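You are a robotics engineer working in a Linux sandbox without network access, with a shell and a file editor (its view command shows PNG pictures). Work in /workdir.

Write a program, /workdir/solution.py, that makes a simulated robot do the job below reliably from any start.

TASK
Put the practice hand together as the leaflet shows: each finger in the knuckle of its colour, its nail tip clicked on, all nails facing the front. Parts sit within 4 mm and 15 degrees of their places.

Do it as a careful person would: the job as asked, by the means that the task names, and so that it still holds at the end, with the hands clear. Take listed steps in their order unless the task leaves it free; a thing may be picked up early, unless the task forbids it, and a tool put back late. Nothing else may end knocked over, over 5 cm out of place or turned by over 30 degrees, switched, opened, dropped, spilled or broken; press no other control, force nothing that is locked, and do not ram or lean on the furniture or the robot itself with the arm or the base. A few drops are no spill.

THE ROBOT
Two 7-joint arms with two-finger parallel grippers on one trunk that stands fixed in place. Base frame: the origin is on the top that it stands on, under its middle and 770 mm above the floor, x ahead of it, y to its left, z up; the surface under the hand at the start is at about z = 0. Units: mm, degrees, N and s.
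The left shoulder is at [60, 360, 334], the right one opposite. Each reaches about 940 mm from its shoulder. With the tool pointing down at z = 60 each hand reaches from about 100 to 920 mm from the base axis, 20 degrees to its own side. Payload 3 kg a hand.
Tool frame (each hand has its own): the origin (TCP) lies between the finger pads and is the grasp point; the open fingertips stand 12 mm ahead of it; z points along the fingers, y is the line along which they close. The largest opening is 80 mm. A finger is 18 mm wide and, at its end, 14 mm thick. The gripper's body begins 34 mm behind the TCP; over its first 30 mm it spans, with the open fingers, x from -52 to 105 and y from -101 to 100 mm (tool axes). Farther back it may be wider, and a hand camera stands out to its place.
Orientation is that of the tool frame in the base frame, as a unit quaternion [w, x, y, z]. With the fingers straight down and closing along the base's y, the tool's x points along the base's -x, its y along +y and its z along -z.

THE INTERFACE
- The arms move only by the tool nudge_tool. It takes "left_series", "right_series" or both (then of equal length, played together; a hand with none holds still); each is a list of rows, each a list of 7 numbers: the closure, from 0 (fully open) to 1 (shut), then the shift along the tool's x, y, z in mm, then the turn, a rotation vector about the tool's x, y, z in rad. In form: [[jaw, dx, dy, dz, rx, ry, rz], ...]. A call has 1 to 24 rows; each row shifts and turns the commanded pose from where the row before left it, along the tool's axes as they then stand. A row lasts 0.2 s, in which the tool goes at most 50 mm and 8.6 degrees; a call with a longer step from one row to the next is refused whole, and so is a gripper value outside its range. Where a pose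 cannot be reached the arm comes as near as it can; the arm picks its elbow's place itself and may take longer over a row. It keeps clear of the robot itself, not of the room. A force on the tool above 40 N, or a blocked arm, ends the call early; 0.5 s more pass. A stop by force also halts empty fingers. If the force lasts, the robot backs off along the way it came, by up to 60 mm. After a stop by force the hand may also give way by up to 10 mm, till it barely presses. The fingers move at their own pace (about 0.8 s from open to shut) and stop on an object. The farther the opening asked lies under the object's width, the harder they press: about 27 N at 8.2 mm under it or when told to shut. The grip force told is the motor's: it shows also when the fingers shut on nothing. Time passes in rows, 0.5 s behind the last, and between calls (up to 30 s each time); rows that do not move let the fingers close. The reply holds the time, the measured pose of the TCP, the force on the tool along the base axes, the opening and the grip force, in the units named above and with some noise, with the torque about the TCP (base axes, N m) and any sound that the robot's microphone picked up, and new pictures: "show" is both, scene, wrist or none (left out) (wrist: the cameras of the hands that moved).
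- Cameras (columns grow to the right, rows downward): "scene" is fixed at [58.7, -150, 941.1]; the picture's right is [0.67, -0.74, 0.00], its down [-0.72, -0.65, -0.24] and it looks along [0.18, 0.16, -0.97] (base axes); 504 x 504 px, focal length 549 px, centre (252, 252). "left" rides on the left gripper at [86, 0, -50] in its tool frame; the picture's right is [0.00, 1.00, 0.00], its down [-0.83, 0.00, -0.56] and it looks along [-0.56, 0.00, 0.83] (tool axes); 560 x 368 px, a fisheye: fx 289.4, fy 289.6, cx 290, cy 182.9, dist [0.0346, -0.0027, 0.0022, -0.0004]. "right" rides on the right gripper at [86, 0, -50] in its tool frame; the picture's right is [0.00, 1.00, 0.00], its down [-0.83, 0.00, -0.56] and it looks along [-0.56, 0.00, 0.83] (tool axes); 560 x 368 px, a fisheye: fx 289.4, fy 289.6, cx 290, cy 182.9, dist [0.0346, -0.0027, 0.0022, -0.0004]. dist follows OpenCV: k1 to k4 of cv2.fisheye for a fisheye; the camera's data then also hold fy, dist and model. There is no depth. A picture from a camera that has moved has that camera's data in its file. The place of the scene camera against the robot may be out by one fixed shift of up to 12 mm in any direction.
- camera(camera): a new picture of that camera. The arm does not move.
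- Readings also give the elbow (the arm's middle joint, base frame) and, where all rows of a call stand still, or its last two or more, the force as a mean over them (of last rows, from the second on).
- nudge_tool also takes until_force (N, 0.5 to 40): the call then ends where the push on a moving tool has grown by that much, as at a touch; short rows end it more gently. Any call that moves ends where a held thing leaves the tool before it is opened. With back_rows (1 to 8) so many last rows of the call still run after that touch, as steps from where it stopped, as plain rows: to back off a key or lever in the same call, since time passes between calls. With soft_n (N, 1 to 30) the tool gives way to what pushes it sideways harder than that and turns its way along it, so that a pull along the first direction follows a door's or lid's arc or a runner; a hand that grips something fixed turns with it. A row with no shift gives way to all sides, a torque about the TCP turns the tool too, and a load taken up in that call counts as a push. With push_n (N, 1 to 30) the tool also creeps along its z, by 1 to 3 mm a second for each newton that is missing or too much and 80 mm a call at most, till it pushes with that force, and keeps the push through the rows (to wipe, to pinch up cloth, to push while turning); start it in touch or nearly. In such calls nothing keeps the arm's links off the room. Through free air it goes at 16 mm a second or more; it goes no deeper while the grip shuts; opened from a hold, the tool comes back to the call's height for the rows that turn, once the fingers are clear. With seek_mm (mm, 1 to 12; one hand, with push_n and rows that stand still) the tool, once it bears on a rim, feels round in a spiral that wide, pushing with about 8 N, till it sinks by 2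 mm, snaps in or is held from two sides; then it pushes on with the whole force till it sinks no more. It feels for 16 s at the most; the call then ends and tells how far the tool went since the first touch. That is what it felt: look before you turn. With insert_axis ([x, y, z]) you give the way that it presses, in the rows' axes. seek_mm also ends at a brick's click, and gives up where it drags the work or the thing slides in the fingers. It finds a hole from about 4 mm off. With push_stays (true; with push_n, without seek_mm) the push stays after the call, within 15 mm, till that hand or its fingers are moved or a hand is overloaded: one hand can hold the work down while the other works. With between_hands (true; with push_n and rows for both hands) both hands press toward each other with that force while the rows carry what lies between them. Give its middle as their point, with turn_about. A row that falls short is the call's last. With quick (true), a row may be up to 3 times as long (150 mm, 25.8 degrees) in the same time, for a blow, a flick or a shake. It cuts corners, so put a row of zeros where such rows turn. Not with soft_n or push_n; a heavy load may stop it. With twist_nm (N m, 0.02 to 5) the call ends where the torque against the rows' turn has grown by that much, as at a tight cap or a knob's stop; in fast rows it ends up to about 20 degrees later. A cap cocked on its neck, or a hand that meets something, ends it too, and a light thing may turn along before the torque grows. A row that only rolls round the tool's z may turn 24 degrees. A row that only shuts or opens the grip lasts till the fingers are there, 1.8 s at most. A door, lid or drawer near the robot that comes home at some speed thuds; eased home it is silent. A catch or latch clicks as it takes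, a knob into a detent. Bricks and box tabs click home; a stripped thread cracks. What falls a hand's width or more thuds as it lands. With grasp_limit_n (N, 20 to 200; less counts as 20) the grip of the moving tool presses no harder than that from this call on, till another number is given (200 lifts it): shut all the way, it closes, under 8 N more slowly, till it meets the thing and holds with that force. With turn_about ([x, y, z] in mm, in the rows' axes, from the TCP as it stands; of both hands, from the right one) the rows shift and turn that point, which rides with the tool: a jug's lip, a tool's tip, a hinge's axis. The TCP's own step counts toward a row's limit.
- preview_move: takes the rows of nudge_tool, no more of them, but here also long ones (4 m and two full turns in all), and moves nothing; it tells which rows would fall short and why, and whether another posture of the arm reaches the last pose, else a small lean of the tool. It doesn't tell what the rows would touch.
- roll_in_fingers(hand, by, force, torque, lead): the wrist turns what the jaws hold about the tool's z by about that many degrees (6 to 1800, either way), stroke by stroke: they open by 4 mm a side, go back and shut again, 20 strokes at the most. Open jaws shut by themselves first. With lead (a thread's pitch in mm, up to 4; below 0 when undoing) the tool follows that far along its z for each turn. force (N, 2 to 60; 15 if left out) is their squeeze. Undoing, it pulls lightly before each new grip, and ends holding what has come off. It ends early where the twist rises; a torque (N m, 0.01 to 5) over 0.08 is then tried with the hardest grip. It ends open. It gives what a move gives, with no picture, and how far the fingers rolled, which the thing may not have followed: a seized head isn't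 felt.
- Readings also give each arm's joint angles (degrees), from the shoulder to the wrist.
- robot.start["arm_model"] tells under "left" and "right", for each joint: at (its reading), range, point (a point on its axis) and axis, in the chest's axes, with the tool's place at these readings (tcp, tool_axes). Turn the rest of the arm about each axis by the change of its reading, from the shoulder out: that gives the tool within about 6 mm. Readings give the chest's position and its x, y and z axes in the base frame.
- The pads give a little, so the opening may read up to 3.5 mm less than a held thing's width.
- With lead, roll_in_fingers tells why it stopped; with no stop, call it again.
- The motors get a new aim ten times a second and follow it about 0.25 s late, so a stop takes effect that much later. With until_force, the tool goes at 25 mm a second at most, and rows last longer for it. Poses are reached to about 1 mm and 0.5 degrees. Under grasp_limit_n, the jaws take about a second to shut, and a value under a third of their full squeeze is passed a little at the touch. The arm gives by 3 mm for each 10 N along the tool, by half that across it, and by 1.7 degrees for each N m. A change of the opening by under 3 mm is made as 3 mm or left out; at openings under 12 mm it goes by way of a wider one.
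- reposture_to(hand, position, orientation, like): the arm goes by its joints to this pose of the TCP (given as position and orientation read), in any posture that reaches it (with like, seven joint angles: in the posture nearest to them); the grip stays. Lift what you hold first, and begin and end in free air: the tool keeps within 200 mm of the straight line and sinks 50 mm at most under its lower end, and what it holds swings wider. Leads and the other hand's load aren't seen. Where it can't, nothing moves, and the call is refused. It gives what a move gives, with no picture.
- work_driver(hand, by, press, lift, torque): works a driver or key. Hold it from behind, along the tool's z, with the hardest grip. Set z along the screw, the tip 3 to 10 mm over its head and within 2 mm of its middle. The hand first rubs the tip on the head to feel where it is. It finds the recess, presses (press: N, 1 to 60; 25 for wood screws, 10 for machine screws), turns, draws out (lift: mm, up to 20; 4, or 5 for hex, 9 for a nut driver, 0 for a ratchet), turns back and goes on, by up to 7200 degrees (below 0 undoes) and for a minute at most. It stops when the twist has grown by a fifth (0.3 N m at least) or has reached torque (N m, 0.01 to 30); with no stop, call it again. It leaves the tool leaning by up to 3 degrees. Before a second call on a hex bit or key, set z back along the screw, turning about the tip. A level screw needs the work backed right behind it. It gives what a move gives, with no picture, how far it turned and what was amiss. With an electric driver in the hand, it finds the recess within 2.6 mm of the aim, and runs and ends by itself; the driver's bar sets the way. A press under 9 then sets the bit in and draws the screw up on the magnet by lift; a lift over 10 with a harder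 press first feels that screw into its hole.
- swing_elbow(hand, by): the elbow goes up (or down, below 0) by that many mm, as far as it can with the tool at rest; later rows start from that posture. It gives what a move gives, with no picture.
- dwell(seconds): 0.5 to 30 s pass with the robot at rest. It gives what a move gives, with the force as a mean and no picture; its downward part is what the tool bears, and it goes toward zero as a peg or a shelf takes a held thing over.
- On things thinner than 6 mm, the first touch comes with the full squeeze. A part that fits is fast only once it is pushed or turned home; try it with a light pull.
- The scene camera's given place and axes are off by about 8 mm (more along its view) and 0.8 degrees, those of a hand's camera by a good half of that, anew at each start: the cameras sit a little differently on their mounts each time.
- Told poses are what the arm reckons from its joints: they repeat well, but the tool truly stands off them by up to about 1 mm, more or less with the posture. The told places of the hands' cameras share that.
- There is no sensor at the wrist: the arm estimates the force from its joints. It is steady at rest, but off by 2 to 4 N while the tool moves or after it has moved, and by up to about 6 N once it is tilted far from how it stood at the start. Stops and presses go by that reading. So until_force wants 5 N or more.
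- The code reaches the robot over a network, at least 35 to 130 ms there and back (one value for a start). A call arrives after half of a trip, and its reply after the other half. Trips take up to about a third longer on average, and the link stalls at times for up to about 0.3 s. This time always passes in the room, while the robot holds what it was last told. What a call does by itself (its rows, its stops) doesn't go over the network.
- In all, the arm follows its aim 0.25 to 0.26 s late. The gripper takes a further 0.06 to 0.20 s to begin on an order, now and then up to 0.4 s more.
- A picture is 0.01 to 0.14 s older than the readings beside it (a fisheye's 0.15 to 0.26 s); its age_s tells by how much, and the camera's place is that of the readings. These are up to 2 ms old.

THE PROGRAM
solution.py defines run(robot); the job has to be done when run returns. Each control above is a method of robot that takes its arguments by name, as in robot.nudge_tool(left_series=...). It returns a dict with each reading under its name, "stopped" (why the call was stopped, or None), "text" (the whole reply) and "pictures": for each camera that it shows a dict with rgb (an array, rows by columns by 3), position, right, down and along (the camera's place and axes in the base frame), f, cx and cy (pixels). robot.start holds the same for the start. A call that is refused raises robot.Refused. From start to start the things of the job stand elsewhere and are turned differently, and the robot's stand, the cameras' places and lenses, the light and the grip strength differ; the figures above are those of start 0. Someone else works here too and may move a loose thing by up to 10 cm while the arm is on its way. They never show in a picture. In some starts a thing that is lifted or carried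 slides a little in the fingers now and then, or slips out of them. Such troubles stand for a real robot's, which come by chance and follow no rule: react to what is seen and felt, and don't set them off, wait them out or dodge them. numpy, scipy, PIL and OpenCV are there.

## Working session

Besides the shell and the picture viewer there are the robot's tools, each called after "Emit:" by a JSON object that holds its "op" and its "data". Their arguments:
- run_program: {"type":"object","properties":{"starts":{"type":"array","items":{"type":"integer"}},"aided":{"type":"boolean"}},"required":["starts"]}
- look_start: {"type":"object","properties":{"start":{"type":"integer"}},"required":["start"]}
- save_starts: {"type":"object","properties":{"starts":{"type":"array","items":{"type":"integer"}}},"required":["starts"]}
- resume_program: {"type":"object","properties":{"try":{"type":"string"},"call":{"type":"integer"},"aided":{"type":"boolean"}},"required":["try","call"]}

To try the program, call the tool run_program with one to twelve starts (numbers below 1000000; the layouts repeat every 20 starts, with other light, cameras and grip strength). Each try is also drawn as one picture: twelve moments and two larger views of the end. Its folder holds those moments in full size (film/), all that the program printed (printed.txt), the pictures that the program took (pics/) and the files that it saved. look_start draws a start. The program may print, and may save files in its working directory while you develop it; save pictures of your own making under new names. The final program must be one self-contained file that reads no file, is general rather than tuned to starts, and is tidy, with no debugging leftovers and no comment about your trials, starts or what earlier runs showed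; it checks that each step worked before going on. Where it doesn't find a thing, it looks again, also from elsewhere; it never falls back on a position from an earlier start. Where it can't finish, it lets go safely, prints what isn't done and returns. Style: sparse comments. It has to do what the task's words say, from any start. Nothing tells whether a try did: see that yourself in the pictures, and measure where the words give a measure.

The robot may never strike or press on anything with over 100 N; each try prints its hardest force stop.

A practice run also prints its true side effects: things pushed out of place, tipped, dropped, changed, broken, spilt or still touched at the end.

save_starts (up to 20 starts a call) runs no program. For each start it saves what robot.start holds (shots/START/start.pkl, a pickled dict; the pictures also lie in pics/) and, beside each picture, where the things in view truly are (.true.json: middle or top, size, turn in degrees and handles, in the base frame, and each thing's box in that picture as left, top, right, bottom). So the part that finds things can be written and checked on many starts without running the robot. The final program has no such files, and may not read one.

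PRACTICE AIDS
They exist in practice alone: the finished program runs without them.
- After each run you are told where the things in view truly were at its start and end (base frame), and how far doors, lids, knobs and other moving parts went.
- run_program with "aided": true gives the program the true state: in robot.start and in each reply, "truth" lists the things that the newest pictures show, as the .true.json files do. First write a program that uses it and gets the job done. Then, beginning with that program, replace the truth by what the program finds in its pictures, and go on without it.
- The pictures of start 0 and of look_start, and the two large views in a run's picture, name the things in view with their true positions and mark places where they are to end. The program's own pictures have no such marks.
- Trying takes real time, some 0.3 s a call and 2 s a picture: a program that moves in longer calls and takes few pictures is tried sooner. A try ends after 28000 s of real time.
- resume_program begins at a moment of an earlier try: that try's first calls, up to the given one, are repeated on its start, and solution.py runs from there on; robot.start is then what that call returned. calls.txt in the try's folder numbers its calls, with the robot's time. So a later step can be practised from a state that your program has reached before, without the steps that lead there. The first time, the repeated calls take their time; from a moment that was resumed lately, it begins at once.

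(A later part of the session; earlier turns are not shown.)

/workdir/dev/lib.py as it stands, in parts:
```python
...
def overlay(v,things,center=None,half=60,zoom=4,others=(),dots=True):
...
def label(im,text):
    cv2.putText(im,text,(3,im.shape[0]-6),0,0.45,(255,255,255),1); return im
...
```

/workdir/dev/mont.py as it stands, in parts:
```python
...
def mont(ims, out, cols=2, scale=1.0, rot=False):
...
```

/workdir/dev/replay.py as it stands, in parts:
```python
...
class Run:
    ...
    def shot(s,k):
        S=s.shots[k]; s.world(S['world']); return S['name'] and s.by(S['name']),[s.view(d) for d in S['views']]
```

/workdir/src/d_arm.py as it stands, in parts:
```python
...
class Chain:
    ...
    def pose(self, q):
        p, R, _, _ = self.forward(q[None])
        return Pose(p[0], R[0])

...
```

Emit:
{"op": "run_program", "data": {"starts": [1,3,7,15]}}

```text
start 1: the program ran to its end; ended at 1775 s after 1103 calls; force stops 0; side effects: none; picture: runs/025_start1/film.png
truly, at the start (base frame, mm): practice hand middle [244.0, -8.0, 66.0], turned -105.0 degrees; practice thumb middle [346.0, 368.0, 10.0], turned -1.0 degrees; practice index finger middle [329.0, 174.0, 40.0], turned -112.0 degrees; practice middle finger middle [267.0, 259.0, 45.0], turned -84.0 degrees; practice ring finger middle [331.0, 229.0, 42.0], turned -67.0 degrees; practice little finger middle [265.0, 203.0, 34.0], turned -102.0 degrees; red nail tip middle [222.0, -195.0, 31.0], turned -102.0 degrees; yellow nail tip middle [288.0, -220.0, 31.0], turned -77.0 degrees; green nail tip middle [225.0, -251.0, 31.0], turned -65.0 degrees; blue nail tip middle [286.0, -165.0, 31.0], turned -95.0 degrees; purple nail tip middle [291.0, -275.0, 31.0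], turned -73.0 degrees; practice hand leaflet middle [614.0, -90.0, 133.0], turned -93.0 degrees; nail tip board middle [259.0, -221.0, 9.0], turned -87.0 degrees; finger block middle [301.0, 230.0, 10.0], turned -92.0 degrees
truly, at the end (base frame, mm): practice hand middle [245.0, -7.0, 66.0], turned -105.0 degrees; practice thumb middle [346.0, 368.0, 10.0], turned -1.0 degrees; practice index finger middle [440.0, 238.0, 35.0], turned -157.0 degrees; practice middle finger middle [247.0, 4.0, 156.0], turned -99.0 degrees; practice ring finger middle [240.0, -22.0, 150.0], turned -105.0 degrees; practice little finger middle [505.0, -168.0, 10.0], turned 8.0 degrees; red nail tip middle [222.0, -195.0, 31.0], turned -102.0 degrees; yellow nail tip middle [288.0, -220.0, 31.0], turned -77.0 degrees; green nail tip middle [225.0, -251.0, 31.0], turned -65.0 degrees; blue nail tip middle [286.0, -165.0, 31.0], turned -95.0 degrees; purple nail tip middle [291.0, -275.0, 31.0], turned -73.0 degrees; practice hand leaflet middle [614.0, -90.0, 133.0], turned -93.0 degrees; finger block middle [301.0, 230.0, 10.0], turned -92.0 degrees; nail tip board middle [259.0, -221.0, 9.0], turned -87.0 degrees
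the index finger does not go in
the little finger does not go in
the right arm was stopped: stopped in row 5 (right hand): the force on the tool changed by as much as was asked; the commanded pose now lies on the row's line, as far along as the tool got
the right arm finds no clear way
the right arm finds no clear way
the right arm finds no clear way
the right arm finds no clear way
the right arm finds no clear way
the right arm finds no clear way
the right arm finds no clear way
the right arm finds no clear way
the right arm finds no clear way
the right arm finds no clear way
the right arm finds no clear way
the right arm finds no clear way
the right arm finds no clear way
the right arm finds no clear way
the right arm finds no clear way
the right arm finds no clear way
the hand, the block and the board are not all to be seen
the little finger does not go in
the right arm was stopped: stopped in row 5 (right hand): the force on the tool changed by as much as was asked; the commanded pose now lies on the row's line, as far along as the tool got
the right arm finds no clear way
the right arm finds no clear way
the right arm finds no clear way
the right arm finds no clear way
the right arm finds no clear way
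the right arm finds no clear way
the right arm finds no clear way
the right arm finds no clear way
the right arm finds no clear way
the right arm finds no clear way
the right arm finds no clear way
the right arm finds no clear way
the right arm finds no clear way
the right arm finds no clear way
the right arm finds no clear way
the right arm finds no clear way
the hand, the block and the board are not all to be seen
the little finger slipped out
the little finger slipped out
too many troubles

start 3: the program ran to its end; ended at 2588 s after 1495 calls; force stops 0; side effects: wj little is still touched; picture: runs/025_start3/film.png
truly, at the start (base frame, mm): practice hand middle [243.0, 23.0, 66.0], turned -126.0 degrees; practice thumb middle [364.0, 286.0, 29.0], turned -96.0 degrees; practice index finger middle [329.0, 182.0, 40.0], turned -128.0 degrees; practice middle finger middle [293.0, 281.0, 45.0], turned -100.0 degrees; practice ring finger middle [346.0, 234.0, 42.0], turned -83.0 degrees; practice little finger middle [276.0, 228.0, 34.0], turned -118.0 degrees; red nail tip middle [236.0, -219.0, 31.0], turned -110.0 degrees; yellow nail tip middle [298.0, -253.0, 31.0], turned -85.0 degrees; green nail tip middle [231.0, -275.0, 31.0], turned -73.0 degrees; blue nail tip middle [280.0, -206.0, 20.0], turned -79.0 degrees; purple nail tip middle [293.0, -308.0, 31.0], turned -81.0 degrees; practice hand leaflet middle [615.0, -128.0, 133.0], turned -83.0 degrees; finger block middle [318.0, 243.0, 10.0], turned -108.0 degrees; nail tip board middle [269.0, -251.0, 9.0], turned -95.0 degrees
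truly, at the end (base frame, mm): practice hand middle [169.0, 186.0, 66.0], turned -145.0 degrees; practice thumb middle [225.0, 226.0, 98.0], turned -145.0 degrees; practice index finger middle [200.0, 209.0, 147.0], turned -145.0 degrees; practice middle finger middle [177.0, 192.0, 156.0], turned -144.0 degrees; practice ring finger middle [155.0, 177.0, 150.0], turned -145.0 degrees; practice little finger middle [268.0, 61.0, 253.0], turned 56.0 degrees; red nail tip middle [236.0, -219.0, 31.0], turned -110.0 degrees; yellow nail tip middle [298.0, -253.0, 31.0], turned -85.0 degrees; green nail tip middle [231.0, -275.0, 31.0], turned -73.0 degrees; blue nail tip middle [280.0, -206.0, 20.0], turned -79.0 degrees; purple nail tip middle [293.0, -308.0, 31.0], turned -81.0 degrees; finger block middle [338.0, 276.0, 10.0], turned -121.0 degrees; nail tip board middle [269.0, -251.0, 9.0], turned -95.0 degrees; practice hand leaflet middle [615.0, -128.0, 133.0], turned -83.0 degrees
the index finger does not go in
the index finger is not as it was
the index finger is not as it was
the little finger does not go in
the thumb finger does not go in
the right arm was stopped: stopped in row 5 (right hand): the force on the tool changed by as much as was asked; the commanded pose now lies on the row's line, as far along as the tool got
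the left arm cannot swing there: it found no way there; nothing moved
the middle finger is not seen well in its place, nor anywhere else
the ring finger is not seen well in its place, nor anywhere else
the index finger is not seen well in its place, nor anywhere else
the thumb finger is not seen well in its place, nor anywhere else
the place of the little finger is not where it was
too many troubles

start 7: the program ran to its end; ended at 3748 s after 2337 calls; force stops 0; side effects: none; picture: runs/025_start7/film.png
truly, at the start (base frame, mm): practice hand middle [230.0, -21.0, 66.0], turned -105.0 degrees; practice thumb middle [170.0, 171.0, 24.0], turned 26.0 degrees; practice index finger middle [301.0, 177.0, 40.0], turned -117.0 degrees; practice middle finger middle [247.0, 268.0, 45.0], turned -89.0 degrees; practice ring finger middle [308.0, 232.0, 42.0], turned -72.0 degrees; practice little finger middle [240.0, 213.0, 34.0], turned -107.0 degrees; red nail tip middle [201.0, -216.0, 31.0], turned -100.0 degrees; yellow nail tip middle [271.0, -222.0, 20.0], turned -126.0 degrees; green nail tip middle [193.0, -254.0, 21.0], turned -102.0 degrees; blue nail tip middle [263.0, -184.0, 31.0], turned -93.0 degrees; purple nail tip middle [272.0, -294.0, 31.0], turned -71.0 degrees; practice hand leaflet middle [527.0, -162.0, 133.0], turned -79.0 degrees; nail tip board middle [238.0, -242.0, 9.0], turned -85.0 degrees; finger block middle [278.0, 236.0, 10.0], turned -97.0 degrees
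truly, at the end (base frame, mm): practice hand middle [231.0, -17.0, 66.0], turned -105.0 degrees; practice thumb middle [250.0, 51.0, 98.0], turned -105.0 degrees; practice index finger middle [241.0, 20.0, 147.0], turned -107.0 degrees; practice middle finger middle [234.0, -6.0, 156.0], turned -106.0 degrees; practice ring finger middle [227.0, -33.0, 150.0], turned -105.0 degrees; practice little finger middle [220.0, -59.0, 133.0], turned -105.0 degrees; red nail tip middle [254.0, 70.0, 125.0], turned -104.0 degrees; yellow nail tip middle [243.0, 26.0, 192.0], turned -106.0 degrees; green nail tip middle [234.0, -6.0, 206.0], turned -108.0 degrees; blue nail tip middle [225.0, -37.0, 197.0], turned -103.0 degrees; purple nail tip middle [215.0, -70.0, 170.0], turned -103.0 degrees
the middle finger does not go in
the little finger does not go in
the right arm was stopped: stopped in row 4 (right hand): the force on the tool changed by as much as was asked; the commanded pose now lies on the row's line, as far along as the tool got
the little finger does not go in
the little finger does not go in
the little finger slipped out
the little finger does not go in
the little finger is not as it was
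the little finger does not go in
the thumb finger is not seen well in its place, nor anywhere else
the practice hand is complete

start 15: the program ran to its end; ended at 2824 s after 1724 calls; force stops 0; side effects: none; picture: runs/025_start15/film.png
truly, at the start (base frame, mm): practice hand middle [266.0, -24.0, 66.0], turned -101.0 degrees; practice thumb middle [319.0, 289.0, 29.0], turned -84.0 degrees; practice index finger middle [309.0, 179.0, 40.0], turned -116.0 degrees; practice middle finger middle [252.0, 268.0, 45.0], turned -88.0 degrees; practice ring finger middle [314.0, 234.0, 42.0], turned -71.0 degrees; practice little finger middle [246.0, 213.0, 34.0], turned -106.0 degrees; red nail tip middle [241.0, -198.0, 21.0], turned -123.0 degrees; yellow nail tip middle [314.0, -240.0, 31.0], turned -73.0 degrees; green nail tip middle [253.0, -276.0, 31.0], turned -61.0 degrees; blue nail tip middle [288.0, -122.0, 8.0], turned 90.0 degrees; purple nail tip middle [338.0, -302.0, 20.0], turned 41.0 degrees; practice hand leaflet middle [620.0, -84.0, 133.0], turned -103.0 degrees; finger block middle [284.0, 237.0, 10.0], turned -96.0 degrees; nail tip board middle [285.0, -244.0, 9.0], turned -83.0 degrees
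truly, at the end (base frame, mm): practice hand middle [264.0, -26.0, 66.0], turned -102.0 degrees; practice thumb middle [278.0, 42.0, 98.0], turned -103.0 degrees; practice index finger middle [271.0, 12.0, 147.0], turned -104.0 degrees; practice middle finger middle [265.0, -15.0, 156.0], turned -102.0 degrees; practice ring finger middle [260.0, -41.0, 150.0], turned -102.0 degrees; practice little finger middle [255.0, -67.0, 133.0], turned -102.0 degrees; red nail tip middle [241.0, -198.0, 21.0], turned -123.0 degrees; yellow nail tip middle [272.0, 17.0, 192.0], turned -101.0 degrees; green nail tip middle [265.0, -15.0, 206.0], turned -100.0 degrees; blue nail tip middle [288.0, -122.0, 8.0], turned 90.0 degrees; purple nail tip middle [279.0, 69.0, 8.0], turned -4.0 degrees; finger block middle [284.0, 237.0, 10.0], turned -96.0 degrees; handbag hook middle [-40.0, 497.0, 4.0], turned -90.0 degrees
truly, parts that move: sand satin eyeshadow palette lid turns from 0 (shut) to 115 (open) degrees: -0 at the start, -0 to -0 on the way, -0 at the end
the index finger does not go in
the index finger slipped out
the little finger does not go in
no part that is due can be found and reached
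the place of the little nail tip is not where it was
the ring finger is not seen well in its place, nor anywhere else
the index finger is not seen well in its place, nor anywhere else
the thumb finger is not seen well in its place, nor anywhere else
the place of the little nail tip is not where it was
the little nail tip slipped out
the thumb finger is not seen well in its place, nor anywhere else
no part that is due can be found and reached
too many troubles
```

```bash
cd /workdir; sed -n '17,400p' runs/025_start1/log.txt | cut -c1-140 | awk '/fetch index/{f=1} f' | head -90
```

```text
c248 t337 r304 fetch index finger right 0.20 True
c253 t346 r310 shares index finger 0.69 0.03
c256 t355 r315 turn index finger 0.34 3.02
c256 t355 r315 fit#44 index finger 0.72 [-2.77  0.45  1.62  0.63  1.93 -2.12]
c257 t356 r315   step [ 0.08 -0.57 31.14 -0.12  0.1   0.04] [ 0.02 -0.63]
c258 t357 r315   step [-0.71  0.12 26.11 -0.09  0.26  0.13] [-0.83  0.08]
c260 t360 r317 grip -1.00 [-0.35  0.02  0.01] [ 0.7 -0.3  2. ]
c264 t365 r322 loose 0.50 0.71
c264 t365 r322 load#45 index finger 0.71 [0. 0. 0. 0. 0. 0.]
c267 t368 r326 load#46 index finger 0.78 [ 0.08  0.11 -0.04  0.03 -0.11  0.78]
c267 t368 r326 shares practice hand 0.65 0.74
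c267 t368 r326 base#47 practice hand 0.84 True [ 1.7  -0.51  0.24 -0.03  0.03  0.05]
c270 t373 r331 load#48 index finger 0.77 [ 0.11  0.05 -0.09  0.02 -0.23  0.53]
c270 t373 r331 shares practice hand 0.67 0.75
c270 t373 r331 base#49 practice hand 0.82 True [ 0.15  0.03 -0.24 -0.04  0.08  0.03]
c273 t376 r334 load#50 index finger 0.75 [0.08 0.05 0.11 0.01 0.03 0.36]
c273 t376 r334 shares practice hand 0.63 0.75
c273 t376 r334 base#51 practice hand 0.83 True [ 0.01 -0.04 -0.17 -0.02  0.11  0.03]
c274 t377 r335   step [-0.53 -0.12 18.92 -0.06  0.18 -0.25] [-0.41 -0.07]
c275 t378 r335   step [ 0.2  -0.38 16.83 -0.06  0.18 -0.25] [ 0.33 -0.32]
c276 t378 r336   step [-0.01 -0.58 15.44 -0.06  0.18 -0.25] [ 0.13 -0.52]
c277 t382 r338 down 1.95 [-0.61 -0.21  1.92 -0.06  0.18 -0.25] [1.5 1.7 2.1] False
c280 t385 r342 load#52 index finger 0.77 [ 0.06  0.02  0.18  0.02 -0.1  -0.23]
c280 t385 r342 down 2.01 [-0.58 -0.12  1.92 -0.06  0.18 -0.25] [1.8 2.  1.5] False
c283 t388 r345 load#53 index finger 0.77 [ 0.06  0.09  0.14 -0.07  0.2   0.96]
c283 t388 r345 shares practice hand 0.68 0.76
c283 t388 r345 base#54 practice hand 0.83 True [ 0.08 -0.19 -0.05 -0.01  0.05  0.08]
c284 t389 r346   step [-0.23  0.43 19.14 -0.15  0.06  0.27] [-0.18  0.51]
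c285 t390 r347   step [-0.07 -1.23 17.01 -0.15  0.06  0.27] [-0.03 -1.14]
c286 t390 r347   step [ 0.01 -0.07 14.99 -0.15  0.06  0.27] [0.05 0.03]
c287 t394 r350 down 2.26 [-0.41  0.28  2.25 -0.2  -0.09 -0.23] [0.8 1.2 1. ] False
c290 t396 r353 load#55 index finger 0.74 [-0.01  0.05  0.25  0.06  0.09 -0.01]
c290 t396 r353 down 2.39 [-0.53  0.21  2.27 -0.2  -0.09 -0.23] [1.1 1.6 0.7] False
c293 t399 r356 load#56 index finger 0.73 [-0.01  0.04  0.18 -0.02  0.45  0.33]
c293 t399 r356 shares practice hand 0.68 0.76
c293 t399 r356 base#57 practice hand 0.84 True [-0.15  0.18 -0.   -0.01  0.07 -0.08]
c294 t400 r357   step [-0.28 -0.61 18.65  0.08 -0.11 -0.23] [-0.35 -0.65]
c295 t401 r358   step [ 0.45 -0.95 16.46  0.08 -0.11 -0.23] [ 0.39 -0.99]
c296 t402 r358   step [-0.12  0.87 15.08  0.08 -0.11 -0.23] [-0.2   0.83]
c297 t403 r359 down 13.22 [-0.51  0.27 13.22 -0.01 -0.19 -0.3 ] [ 0.9  2.  -0.8] False
c300 t405 r362 load#58 index finger 0.72 [-0.03 -0.04  0.11 -0.    0.34 -0.53]
c300 t405 r362 shares practice hand 0.69 0.75
c300 t405 r362 base#59 practice hand 0.83 True [ 0.12 -0.29 -0.16 -0.06  0.   -0.1 ]
c301 t407 r363   step [-0.52 -0.47 19.94 -0.19  0.06  0.05] [-0.48 -0.35]
c302 t408 r363   step [-0.6  -0.1  17.64 -0.09  0.12  0.11] [-0.52 -0.05]
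c303 t408 r364   step [-0.22 -0.21 15.79 -0.09  0.12  0.11] [-0.13 -0.15]
c304 t410 r365 down 14.69 [-0.27  0.09 14.69 -0.13 -0.03  0.11] [0.4 1.9 1.9] False
c307 t412 r367 load#60 index finger 0.76 [-0.02  0.08  0.06 -0.02  0.32  0.62]
c307 t412 r368 shares practice hand 0.71 0.73
c307 t412 r368 base#61 practice hand 0.82 True [-0.07  0.07  0.04  0.1  -0.02  0.17]
c308 t414 r369   step [-0.43 -0.57 19.24 -0.01  0.23  0.  ] [-0.28 -0.56]
c309 t414 r369   step [-0.75 -0.45 17.16 -0.01  0.23  0.09] [-0.59 -0.45]
c310 t415 r370   step [-0.28  0.4  15.9   0.06  0.14  0.09] [-0.18  0.35]
c311 t416 r371 down 15.55 [-0.66  0.29 15.54  0.06  0.14  0.09] [0.7 1.1 2.1] False
c314 t418 r373 load#62 index finger 0.80 [  0.03   0.07  -0.12  -0.11   0.32 -19.38]
c314 t418 r373 shares practice hand 0.71 0.76
c314 t418 r373 base#63 practice hand 0.84 True [ 0.15  0.1  -0.06 -0.03  0.01 -0.05]
c315 t422 r376   step [-0.25 -0.69 19.18  0.15  0.1  -0.09] [-0.19 -0.78]
c316 t423 r376   step [-0.69 -0.58 16.91  0.07  0.18 -0.09] [-0.57 -0.62]
c317 t424 r377   step [ 0.06 -0.08 14.99  0.07  0.18 -0.09] [ 0.18 -0.12]
c318 t427 r379 down 2.04 [-0.2  -0.05  2.03  0.07  0.18 -0.09] [0.6 1.2 0.7] False
c321 t429 r383 load#64 index finger 0.75 [ -0.07  -0.14  -0.09   0.13  -0.05 -25.25]
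c321 t429 r383 down 2.08 [-0.2  -0.05  2.03  0.07  0.18 -0.09] [1.  2.  1.2] False
c324 t432 r386 load#65 index finger 0.72 [ -0.01  -0.1   -0.14  -0.01   0.18 -22.78]
c324 t432 r386 shares practice hand 0.71 0.69
c324 t432 r386 base#66 practice hand 0.84 True [ 0.09  0.19 -0.03 -0.07 -0.05 -0.26]
c325 t433 r387   step [ 0.39 -1.02 18.83  0.13 -0.08  0.1 ] [ 0.33 -1.11]
c326 t434 r388   step [-0.05 -0.29 16.52  0.2   0.   -0.07] [-0.05 -0.42]
c327 t435 r388   step [-0.5  -0.14 15.75  0.06 -0.17  0.1 ] [-0.62 -0.18]
c328 t436 r389 down 14.64 [-0.74  0.52 14.63 -0.03 -0.26 -0.05] [-2.1  2.9  1. ] False
c331 t438 r392 load#67 index finger 0.70 [ -0.01  -0.07  -0.12  -0.07   0.2  -23.26]
c331 t438 r392 shares practice hand 0.64 0.79
c331 t438 r392 base#68 practice hand 0.84 True [-0.28 -0.14  0.12 -0.1   0.01  0.01]
c332 t440 r393   step [ 0.06 -0.42 19.13  0.2  -0.04 -0.01] [ 0.03 -0.55]
c333 t440 r393   step [-0.26 -0.45 17.05  0.2  -0.04 -0.01] [-0.29 -0.58]
c334 t441 r394   step [ 0.42 -0.52 14.77  0.2  -0.04 -0.09] [ 0.39 -0.66]
c335 t444 r396 down 2.13 [-0.18 -0.08  2.13  0.2  -0.04  0.07] [ 0.2  1.1 -0.3] False
c338 t447 r400 load#69 index finger 0.75 [ -0.03  -0.14  -0.19   0.09  -0.13 -23.9 ]
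c338 t447 r400 down 2.06 [-0.17 -0.18  2.13  0.2  -0.04 -0.09] [0.1 0.4 0.2] False
c340 t450 r405 set down index finger [441.76 241.49  57.04]
c377 t519 r454 bases ['finger block', 'practice hand', 'nail tip board']
c377 t519 r455 bases met 0.60
c409 t569 r496 calibrated 0.62 [array([ 2.64, -2.75, -2.11, -0.04,  0.01, -0.06]), array([ 5.6 ,  3.76, -0.47, -0.11,  0.33,  0.01])]
c409 t569 r496 shares middle finger 0.74 0.17
c409 t569 r496 shares ring finger 0.71 0.19
c409 t569 r503 parts 7 8 1
c418 t590 r527 parts 7 8 3
c442 t637 r572 parts 7 8 5
c492 t723 r649 parts 7 8 5
c536 t803 r722 parts 7 8 0
```

```bash
cd /workdir; for s in 1 3 7 15; do echo == $s; tail -1 runs/025_start$s/log.txt; grep -E "calibrated" runs/025_start$s/log.txt | cut -c1-150; grep -E " fit#| down " runs/025_start$s/log.txt | head -14 | cut -c1-110; done
```

```text
== 1
c1103 t1775 r1742 end
c84 t129 r92 calibrated 0.67 [array([ 2.79, -2.33, -2.27, -0.  ,  0.02, -0.08]), array([ 5.32,  4.09, -0.29, -0.04,  0.38,  0.01])]
c409 t569 r496 calibrated 0.62 [array([ 2.64, -2.75, -2.11, -0.04,  0.01, -0.06]), array([ 5.6 ,  3.76, -0.47, -0.11,  0.33,  0.01])]
c688 t1035 r950 calibrated 0.85 [array([ 2.56, -2.35, -2.24, -0.05,  0.03, -0.07]), array([ 5.15,  3.27, -0.43, -0.24,  0.45, -0.  ])]
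c948 t1476 r1458 calibrated 0.66 [array([ 2.28, -2.14, -2.01, -0.01,  0.05, -0.04]), array([ 5.56,  3.77, -0.07, -0.06,  0.31,  0.07])]
c101 t183 r151 fit#1 middle finger 0.82 [-0.2  -0.04 -0.14  0.2   0.34 -0.17]
c122 t205 r173 down 13.77 [-0.12  0.52 13.77  0.03  0.13  0.05] [0.4 0.1 0.7] False
c129 t210 r178 down 14.12 [ 0.35  0.2  14.12  0.07  0.13  0.19] [0.4 0.8 0. ] False
c136 t216 r184 down 14.37 [ 0.39  0.32 14.36  0.01  0.16 -0.12] [1.2 0.8 1.6] False
c143 t223 r191 down 14.25 [ 0.22  0.45 14.25  0.02  0.14  0.35] [1.6 1.5 2.3] False
c150 t231 r198 down 1.33 [ 0.4  -0.15  1.33 -0.    0.11 -0.13] [1.9 0.6 2.2] False
c163 t250 r211 fit#18 ring finger 0.79 [-0.31  0.12  0.14 -0.01  0.16 -4.67]
c184 t275 r236 down 14.29 [ 0.53 -0.48 14.29 -0.07 -0.3  -0.09] [0.  1.4 1.6] False
c191 t281 r242 down 14.33 [-0.07  0.01 14.33  0.05 -0.16  0.04] [0.3 0.4 1.6] False
c198 t286 r248 down 14.60 [-0.32 -0.25 14.61  0.04  0.    0.02] [1.  1.  1.9] False
c205 t292 r254 down 14.62 [-0.45  0.   14.63  0.08  0.03  0.24] [0.1 0.7 1.7] False
c212 t300 r262 down 2.25 [ 0.46 -0.17  2.24  0.16 -0.02 -0.1 ] [0.9 0.2 1.5] False
c215 t303 r266 down 2.12 [ 0.57 -0.09  2.23  0.16 -0.02 -0.1 ] [1.4 0.5 1.2] False
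c222 t311 r274 down 2.19 [-0.32 -0.29  2.2   0.23 -0.17 -0.02] [-0.4  0.9  0.2] False
== 3
c1494 t2587 r2395 end
c62 t104 r70 calibrated 0.86 [array([-2.91, -3.17, -3.27,  0.24, -0.56,  0.38]), array([-2.35, -0.64, -4.21, -0.08,  0.26,  0.36])]
c294 t460 r370 calibrated 0.83 [array([-2.58, -3.39, -3.35,  0.22, -0.61,  0.42]), array([-1.36, -0.06, -4.28,  0.05,  0.12,  0.33])]
c479 t818 r665 calibrated 0.84 [array([-2.77, -3.2 , -3.55,  0.23, -0.6 ,  0.38]), array([-1.45, -0.63, -4.17, -0.04,  0.1 ,  0.3 ])]
c658 t1162 r945 calibrated 0.87 [array([-2.79, -3.42, -3.16,  0.21, -0.58,  0.42]), array([-2.66, -0.48, -4.28, -0.06,  0.29,  0.37])]
c928 t1618 r1328 calibrated 0.86 [array([-3.01, -3.04, -3.24,  0.28, -0.54,  0.42]), array([-1.2 , -0.59, -4.34, -0.12,  0.03,  0.27])]
c1200 t2075 r1778 calibrated 0.87 [array([-3.13, -2.94, -3.28,  0.3 , -0.56,  0.38]), array([-2.34, -0.  , -4.27,  0.06,  0.24,  0.29])]
c1358 t2327 r2060 calibrated 0.84 [array([-2.79, -3.73, -3.11,  0.21, -0.61,  0.4 ]), array([-1.07, -0.2 , -3.96,  0.03, -0.  ,  0.29])]
c70 t130 r99 fit#1 middle finger 0.89 [ 0.17 -0.06 -0.51  0.01  0.16 -0.37]
c91 t156 r121 down 0.94 [ 0.32  0.03  0.94 -0.    0.07 -0.15] [1.6 0.3 1.2] False
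c104 t176 r133 fit#10 ring finger 0.85 [ 0.22 -0.18 -0.22 -0.29  0.21  2.58]
c125 t204 r157 down 2.25 [ 0.03 -0.21  2.25 -0.   -0.04  0.1 ] [-1.1 -0.3  2.1] False
c128 t207 r160 down 2.18 [ 0.05 -0.35  2.25 -0.   -0.04  0.1 ] [-0.6  1.6  1.3] False
c135 t216 r169 down 1.94 [-0.39 -0.47  1.95 -0.1   0.1  -0.3 ] [-1.3 -0.1  2.9] False
c138 t219 r172 down -0.02 [-0.07 -0.71  2.01 -0.15  0.21 -0.3 ] [0.1 2.1 2.5] False
c152 t243 r191 fit#23 index finger 0.76 [-0.7   0.49  0.04  0.74  0.95 -4.  ]
c173 t271 r215 down 1.89 [ 0.05  0.41  1.9  -0.1  -0.28 -0.26] [-0.5  2.4  1.5] False
c176 t274 r219 down 1.94 [ 0.05  0.41  1.9  -0.1  -0.28 -0.26] [0.6 3.  1.3] False
c183 t283 r228 down 1.80 [-0.14  0.14  1.8  -0.19 -0.09  0.1 ] [-0.6  2.6  2. ] False
c186 t286 r232 down 1.86 [-0.22  0.2   1.81 -0.24  0.01  0.1 ] [-1.3  2.4  0.9] False
c193 t296 r242 down 2.18 [-0.46  0.44  2.18  0.09 -0.03 -0.09] [0.4 1.6 1.9] False
c196 t299 r247 down 2.26 [-0.46  0.44  2.18  0.09 -0.03 -0.09] [-0.2  1.8  1.1] False
== 7
c2337 t3748 r3669 end
c61 t105 r79 calibrated 0.53 [array([-2.49, -1.24, -5.43,  0.09, -0.38, -0.52]), array([ 0.24, -1.61, -1.16,  0.15, -0.1 , -0.07])]
c220 t354 r309 calibrated 0.62 [array([-4.57, -2.2 , -5.48, -0.09, -0.15, -0.43]), array([ 0.23, -2.47, -0.79,  0.03, -0.11, -0.  ])]
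c646 t1015 r976 calibrated 0.78 [array([-4.6 , -2.01, -6.27, -0.06, -0.15, -0.43]), array([ 0.79, -2.83, -0.88,  0.01, -0.23, -0.08])]
c843 t1357 r1343 calibrated 0.83 [array([-4.75, -2.15, -6.03, -0.1 , -0.14, -0.4 ]), array([ 0.95, -2.18, -1.39,  0.06, -0.22, -0.07])]
c1153 t1832 r1814 calibrated 0.84 [array([-4.6 , -2.53, -6.  , -0.12, -0.17, -0.41]), array([ 0.78, -2.26, -1.15,  0.06, -0.18, -0.04])]
c1263 t2037 r2003 calibrated 0.62 [array([-6.8 , -0.61, -5.46,  0.36,  0.04, -0.45]), array([ 0.3 , -2.62, -0.9 ,  0.  , -0.13, -0.09])]
c1462 t2350 r2343 calibrated 0.84 [array([-4.39, -2.14, -5.74, -0.11, -0.19, -0.4 ]), array([ 0.66, -2.62, -1.25, -0.02, -0.18, -0.08])]
c1660 t2719 r2676 calibrated 0.63 [array([-5.11, -2.33, -5.26, -0.12, -0.17, -0.37]), array([ 0.62, -2.48, -1.07,  0.03, -0.15,  0.07])]
c1871 t3066 r2984 calibrated 0.82 [array([-4.56, -1.67, -6.16, -0.02, -0.17, -0.43]), array([ 0.63, -2.29, -1.06,  0.06, -0.18, -0.05])]
c77 t152 r131 fit#1 middle finger 0.81 [ 0.   -0.15  0.42 -0.05  0.39  0.19]
c98 t177 r153 down 14.06 [-0.42 -0.15 14.06 -0.06 -0.15  0.12] [-1.2 -0.9  1. ] False
c105 t183 r159 down 13.73 [ 0.56 -0.2  13.73 -0.08 -0.1   0.12] [-0.2  0.7  0.9] False
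c112 t189 r164 down 13.73 [-0.36  0.02 13.73 -0.03 -0.01 -0.08] [-0.9 -0.8 -0.1] False
c119 t195 r171 down 13.20 [-0.1   0.31 13.2  -0.    0.05 -0.06] [-0.9  0.2  0.6] False
c126 t202 r178 down 13.26 [ 0.02 -0.24 13.26 -0.03  0.19  0.26] [-0.5  0.2  1.5] False
c133 t208 r184 down 13.33 [-0.08 -0.19 13.33  0.07  0.04  0.35] [ 0.3 -0.1  0.5] False
c140 t214 r191 down 12.41 [-0.28  0.31 12.41 -0.04  0.08 -0.04] [-1.2 -0.1  1.2] False
c147 t220 r197 down 13.23 [ 0.24 -0.09 13.24 -0.22 -0.04  0.19] [-0.3 -0.8  1.4] False
c149 t222 r201 set down middle finger [439.89 179.92  65.87]
c358 t630 r569 fit#24 ring finger 0.81 [ 0.21 -0.43 -0.36  0.03 -0.02  2.46]
c379 t652 r591 down 14.26 [ 0.13  0.49 14.25 -0.17 -0.08  0.01] [-1.  -0.3  0.6] False
c386 t660 r599 down 1.99 [-0.5   0.1   1.98  0.16 -0.21  0.02] [ 0.   0.1 -0.3] False
c389 t662 r603 down 1.93 [ 0.36  0.27  1.8   0.16 -0.21  0.02] [-0.7 -0.6 -0.2] False
== 15
c1724 t2824 r2649 end
c66 t105 r70 calibrated 0.63 [array([ 0.99, -3.76, 11.02, -0.29,  0.63,  0.44]), array([-6.98,  1.66,  2.56, -0.17,  0.09, -0.16])]
c451 t702 r608 calibrated 0.62 [array([ 1.8 , -3.24, 12.52, -0.12,  0.54,  0.37]), array([-6.94,  2.03,  2.97, -0.17,  0.09, -0.23])]
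c741 t1205 r1041 calibrated 0.83 [array([ 1.39, -3.64, 11.47, -0.24,  0.59,  0.43]), array([-7.15,  1.93,  2.63, -0.18,  0.08, -0.14])]
c1103 t1802 r1578 calibrated 0.81 [array([ 1.27, -3.03, 11.45, -0.13,  0.58,  0.4 ]), array([-7.05,  2.35,  2.5 , -0.12,  0.05, -0.16])]
c1411 t2279 r2089 calibrated 0.60 [array([ 2.33, -3.24, 12.42, -0.07,  0.43,  0.31]), array([-6.71,  1.53,  3.7 , -0.31, -0.04, -0.04])]
c1594 t2604 r2454 calibrated 0.79 [array([ 1.62, -3.82, 11.83, -0.25,  0.52,  0.39]), array([-6.83,  1.79,  3.23, -0.15, -0.01, -0.15])]
c189 t366 r312 fit#1 middle finger 0.83 [ 0.64 -0.94 -0.16  0.22  0.44  1.9 ]
c210 t389 r335 down 1.47 [-0.19  0.12  1.47  0.23 -0.01 -0.02] [-1.9  0.9  0.3] False
c223 t408 r349 fit#10 ring finger 0.83 [ 0.08 -0.7   0.88 -0.44  0.4  -0.78]
c244 t433 r369 down 14.68 [-0.4  -0.1  14.68 -0.1   0.07  0.03] [-1.2  1.1  0. ] False
c251 t441 r377 down 2.24 [-0.4  -0.04  2.24 -0.01  0.13  0.04] [-1.4  1.2  0.9] False
c254 t444 r380 down 2.18 [ 0.39 -0.22  2.15 -0.08  0.23  0.05] [-0.8  1.9  0.4] False
c261 t451 r385 down 14.47 [-0.03 -0.51 14.47  0.11 -0.15 -0.11] [-1.4  2.1  1.7] False
c268 t457 r391 down 14.50 [ 0.31  0.09 14.5   0.03  0.11  0.01] [-1.   1.6  0.6] False
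c275 t464 r397 down 2.13 [-0.33 -0.19  2.14  0.2  -0.18 -0.1 ] [-0.8  2.6  2.2] False
c278 t467 r400 down 2.12 [ 0.12 -0.15  2.08  0.2  -0.18 -0.1 ] [-1.4  1.3  0.9] False
c285 t476 r408 down 2.36 [-0.64  0.06  2.37  0.08  0.01 -0.02] [-1.6  2.1  1. ] False
c288 t478 r411 down 0.78 [-0.27  0.13  2.43  0.08  0.01 -0.02] [-1.6  1.8  0.6] False
c302 t500 r426 fit#32 index finger 0.75 [-0.83  1.6  -0.2   0.84 -0.66  6.92]
c323 t526 r450 down 2.17 [-0.28 -0.11  2.17 -0.06 -0.    0.31] [-2.   0.9  0.4] False
```

```bash
cd /workdir; sed -n '/fetch ring/,/seated#/p' runs/025_start3/log.txt | head -42| grep -v shares | cut -c1-120; cat > dev/t43.py <<'EOF'
from replay import *
r=Run('025_start3'); j=r.job; ims=[]
for k in map(int,sys.argv[1:]):
    part,views=r.shot(k); v=views[0]
    ims.append(label(overlay(v,[part,j.hand],part.pose((0,0,5)),50,5),str(k)))
mont(ims,'/workdir/v/a.png',3)
EOF
grep -B1 " down " runs/025_start3/log.txt | grep "load#" | head -6 | cut -c1-100
```

```text
c97 t162 r126 fetch ring finger right 0.07 True
c104 t176 r133 turn ring finger 0.51 2.42
c104 t176 r133 fit#10 ring finger 0.85 [ 0.22 -0.18 -0.22 -0.29  0.21  2.58]
c105 t178 r134   step [ 0.71  0.73 31.49 -0.08  0.06 -0.2 ] [0.67 0.68]
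c106 t179 r134   step [-0.17 -0.2  25.39 -0.16 -0.02 -0.2 ] [-0.15 -0.27]
c108 t183 r136 grip -0.90 [-0.33 -0.24  0.09] [-0.9  0.7  1.5]
c112 t187 r140 load#11 ring finger 0.76 [-0.01 -0.02 -0.2  -0.42 -0.09  0.48]
c115 t190 r143 load#12 ring finger 0.70 [-0.   -0.02 -0.16 -0.27 -0.04  2.63]
c115 t190 r143 base#13 practice hand 0.94 True [-0.36  0.43 -0.45  0.04  0.04 -0.02]
c118 t195 r148 load#14 ring finger 0.71 [ 0.02 -0.04 -0.26 -0.28 -0.13  3.08]
c118 t195 r148 base#15 practice hand 0.90 True [-0.27 -0.18 -0.26 -0.01  0.02  0.01]
c121 t198 r152 load#16 ring finger 0.69 [-0.02 -0.05  0.06 -0.24  0.22  2.44]
c121 t198 r152 base#17 practice hand 0.86 True [-0.2  -0.16 -0.2  -0.02  0.01 -0.03]
c122 t200 r153   step [-0.24 -0.2  18.37 -0.   -0.04  0.1 ] [-0.26 -0.2 ]
c123 t200 r154   step [ 0.4  -0.09 16.39 -0.   -0.04  0.1 ] [ 0.38 -0.09]
c124 t201 r154   step [ 0.43 -0.07 15.28 -0.   -0.04  0.1 ] [ 0.4  -0.07]
c125 t204 r157 down 2.25 [ 0.03 -0.21  2.25 -0.   -0.04  0.1 ] [-1.1 -0.3  2.1] False
c128 t207 r160 load#18 ring finger 0.75 [-0.13 -0.05 -0.01 -0.26  0.64  1.26]
c128 t207 r160 down 2.18 [ 0.05 -0.35  2.25 -0.   -0.04  0.1 ] [-0.6  1.6  1.3] False
c131 t210 r164 load#19 ring finger 0.72 [-0.09 -0.06 -0.23 -0.17  0.62  2.06]
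c131 t210 r164 base#20 practice hand 0.88 True [-0.46 -0.15 -0.13 -0.03  0.04 -0.02]
c132 t211 r165   step [ 0.66 -0.15 18.53 -0.1   0.1  -0.3 ] [ 0.74 -0.07]
c133 t212 r166   step [ 0.2  -0.23 16.27 -0.1   0.1  -0.3 ] [ 0.28 -0.15]
c134 t213 r167   step [-0.01 -0.16 15.09 -0.1   0.1  -0.3 ] [ 0.07 -0.08]
c135 t216 r169 down 1.94 [-0.39 -0.47  1.95 -0.1   0.1  -0.3 ] [-1.3 -0.1  2.9] False
c138 t219 r172 load#21 ring finger 0.67 [ 0.11 -0.06 -2.27 -0.07 -0.5  -0.33]
c138 t219 r172 down -0.02 [-0.07 -0.71  2.01 -0.15  0.21 -0.3 ] [0.1 2.1 2.5] False
c143 t224 r177 seated#22 ring finger
c128 t207 r160 load#18 ring finger 0.75 [-0.13 -0.05 -0.01 -0.26  0.64  1.26]
c138 t219 r172 load#21 ring finger 0.67 [ 0.11 -0.06 -2.27 -0.07 -0.5  -0.33]
c176 t274 r219 load#31 index finger 0.78 [ 0.12  0.02  0.17 -0.19 -0.48  0.21]
c186 t286 r232 load#34 index finger 0.79 [-0.08  0.04  0.25 -0.07  0.25  1.8 ]
c196 t299 r247 load#37 index finger 0.78 [-0.1  -0.01  0.26 -0.05  0.3   1.24]
c213 t318 r266 load#42 index finger 0.78 [-0.21  0.06  0.35 -0.2   0.73  2.47]
```

```bash
cd /workdir/dev; python3 t43.py 16 18 21 31 34 37
```

```text
(no output)
```

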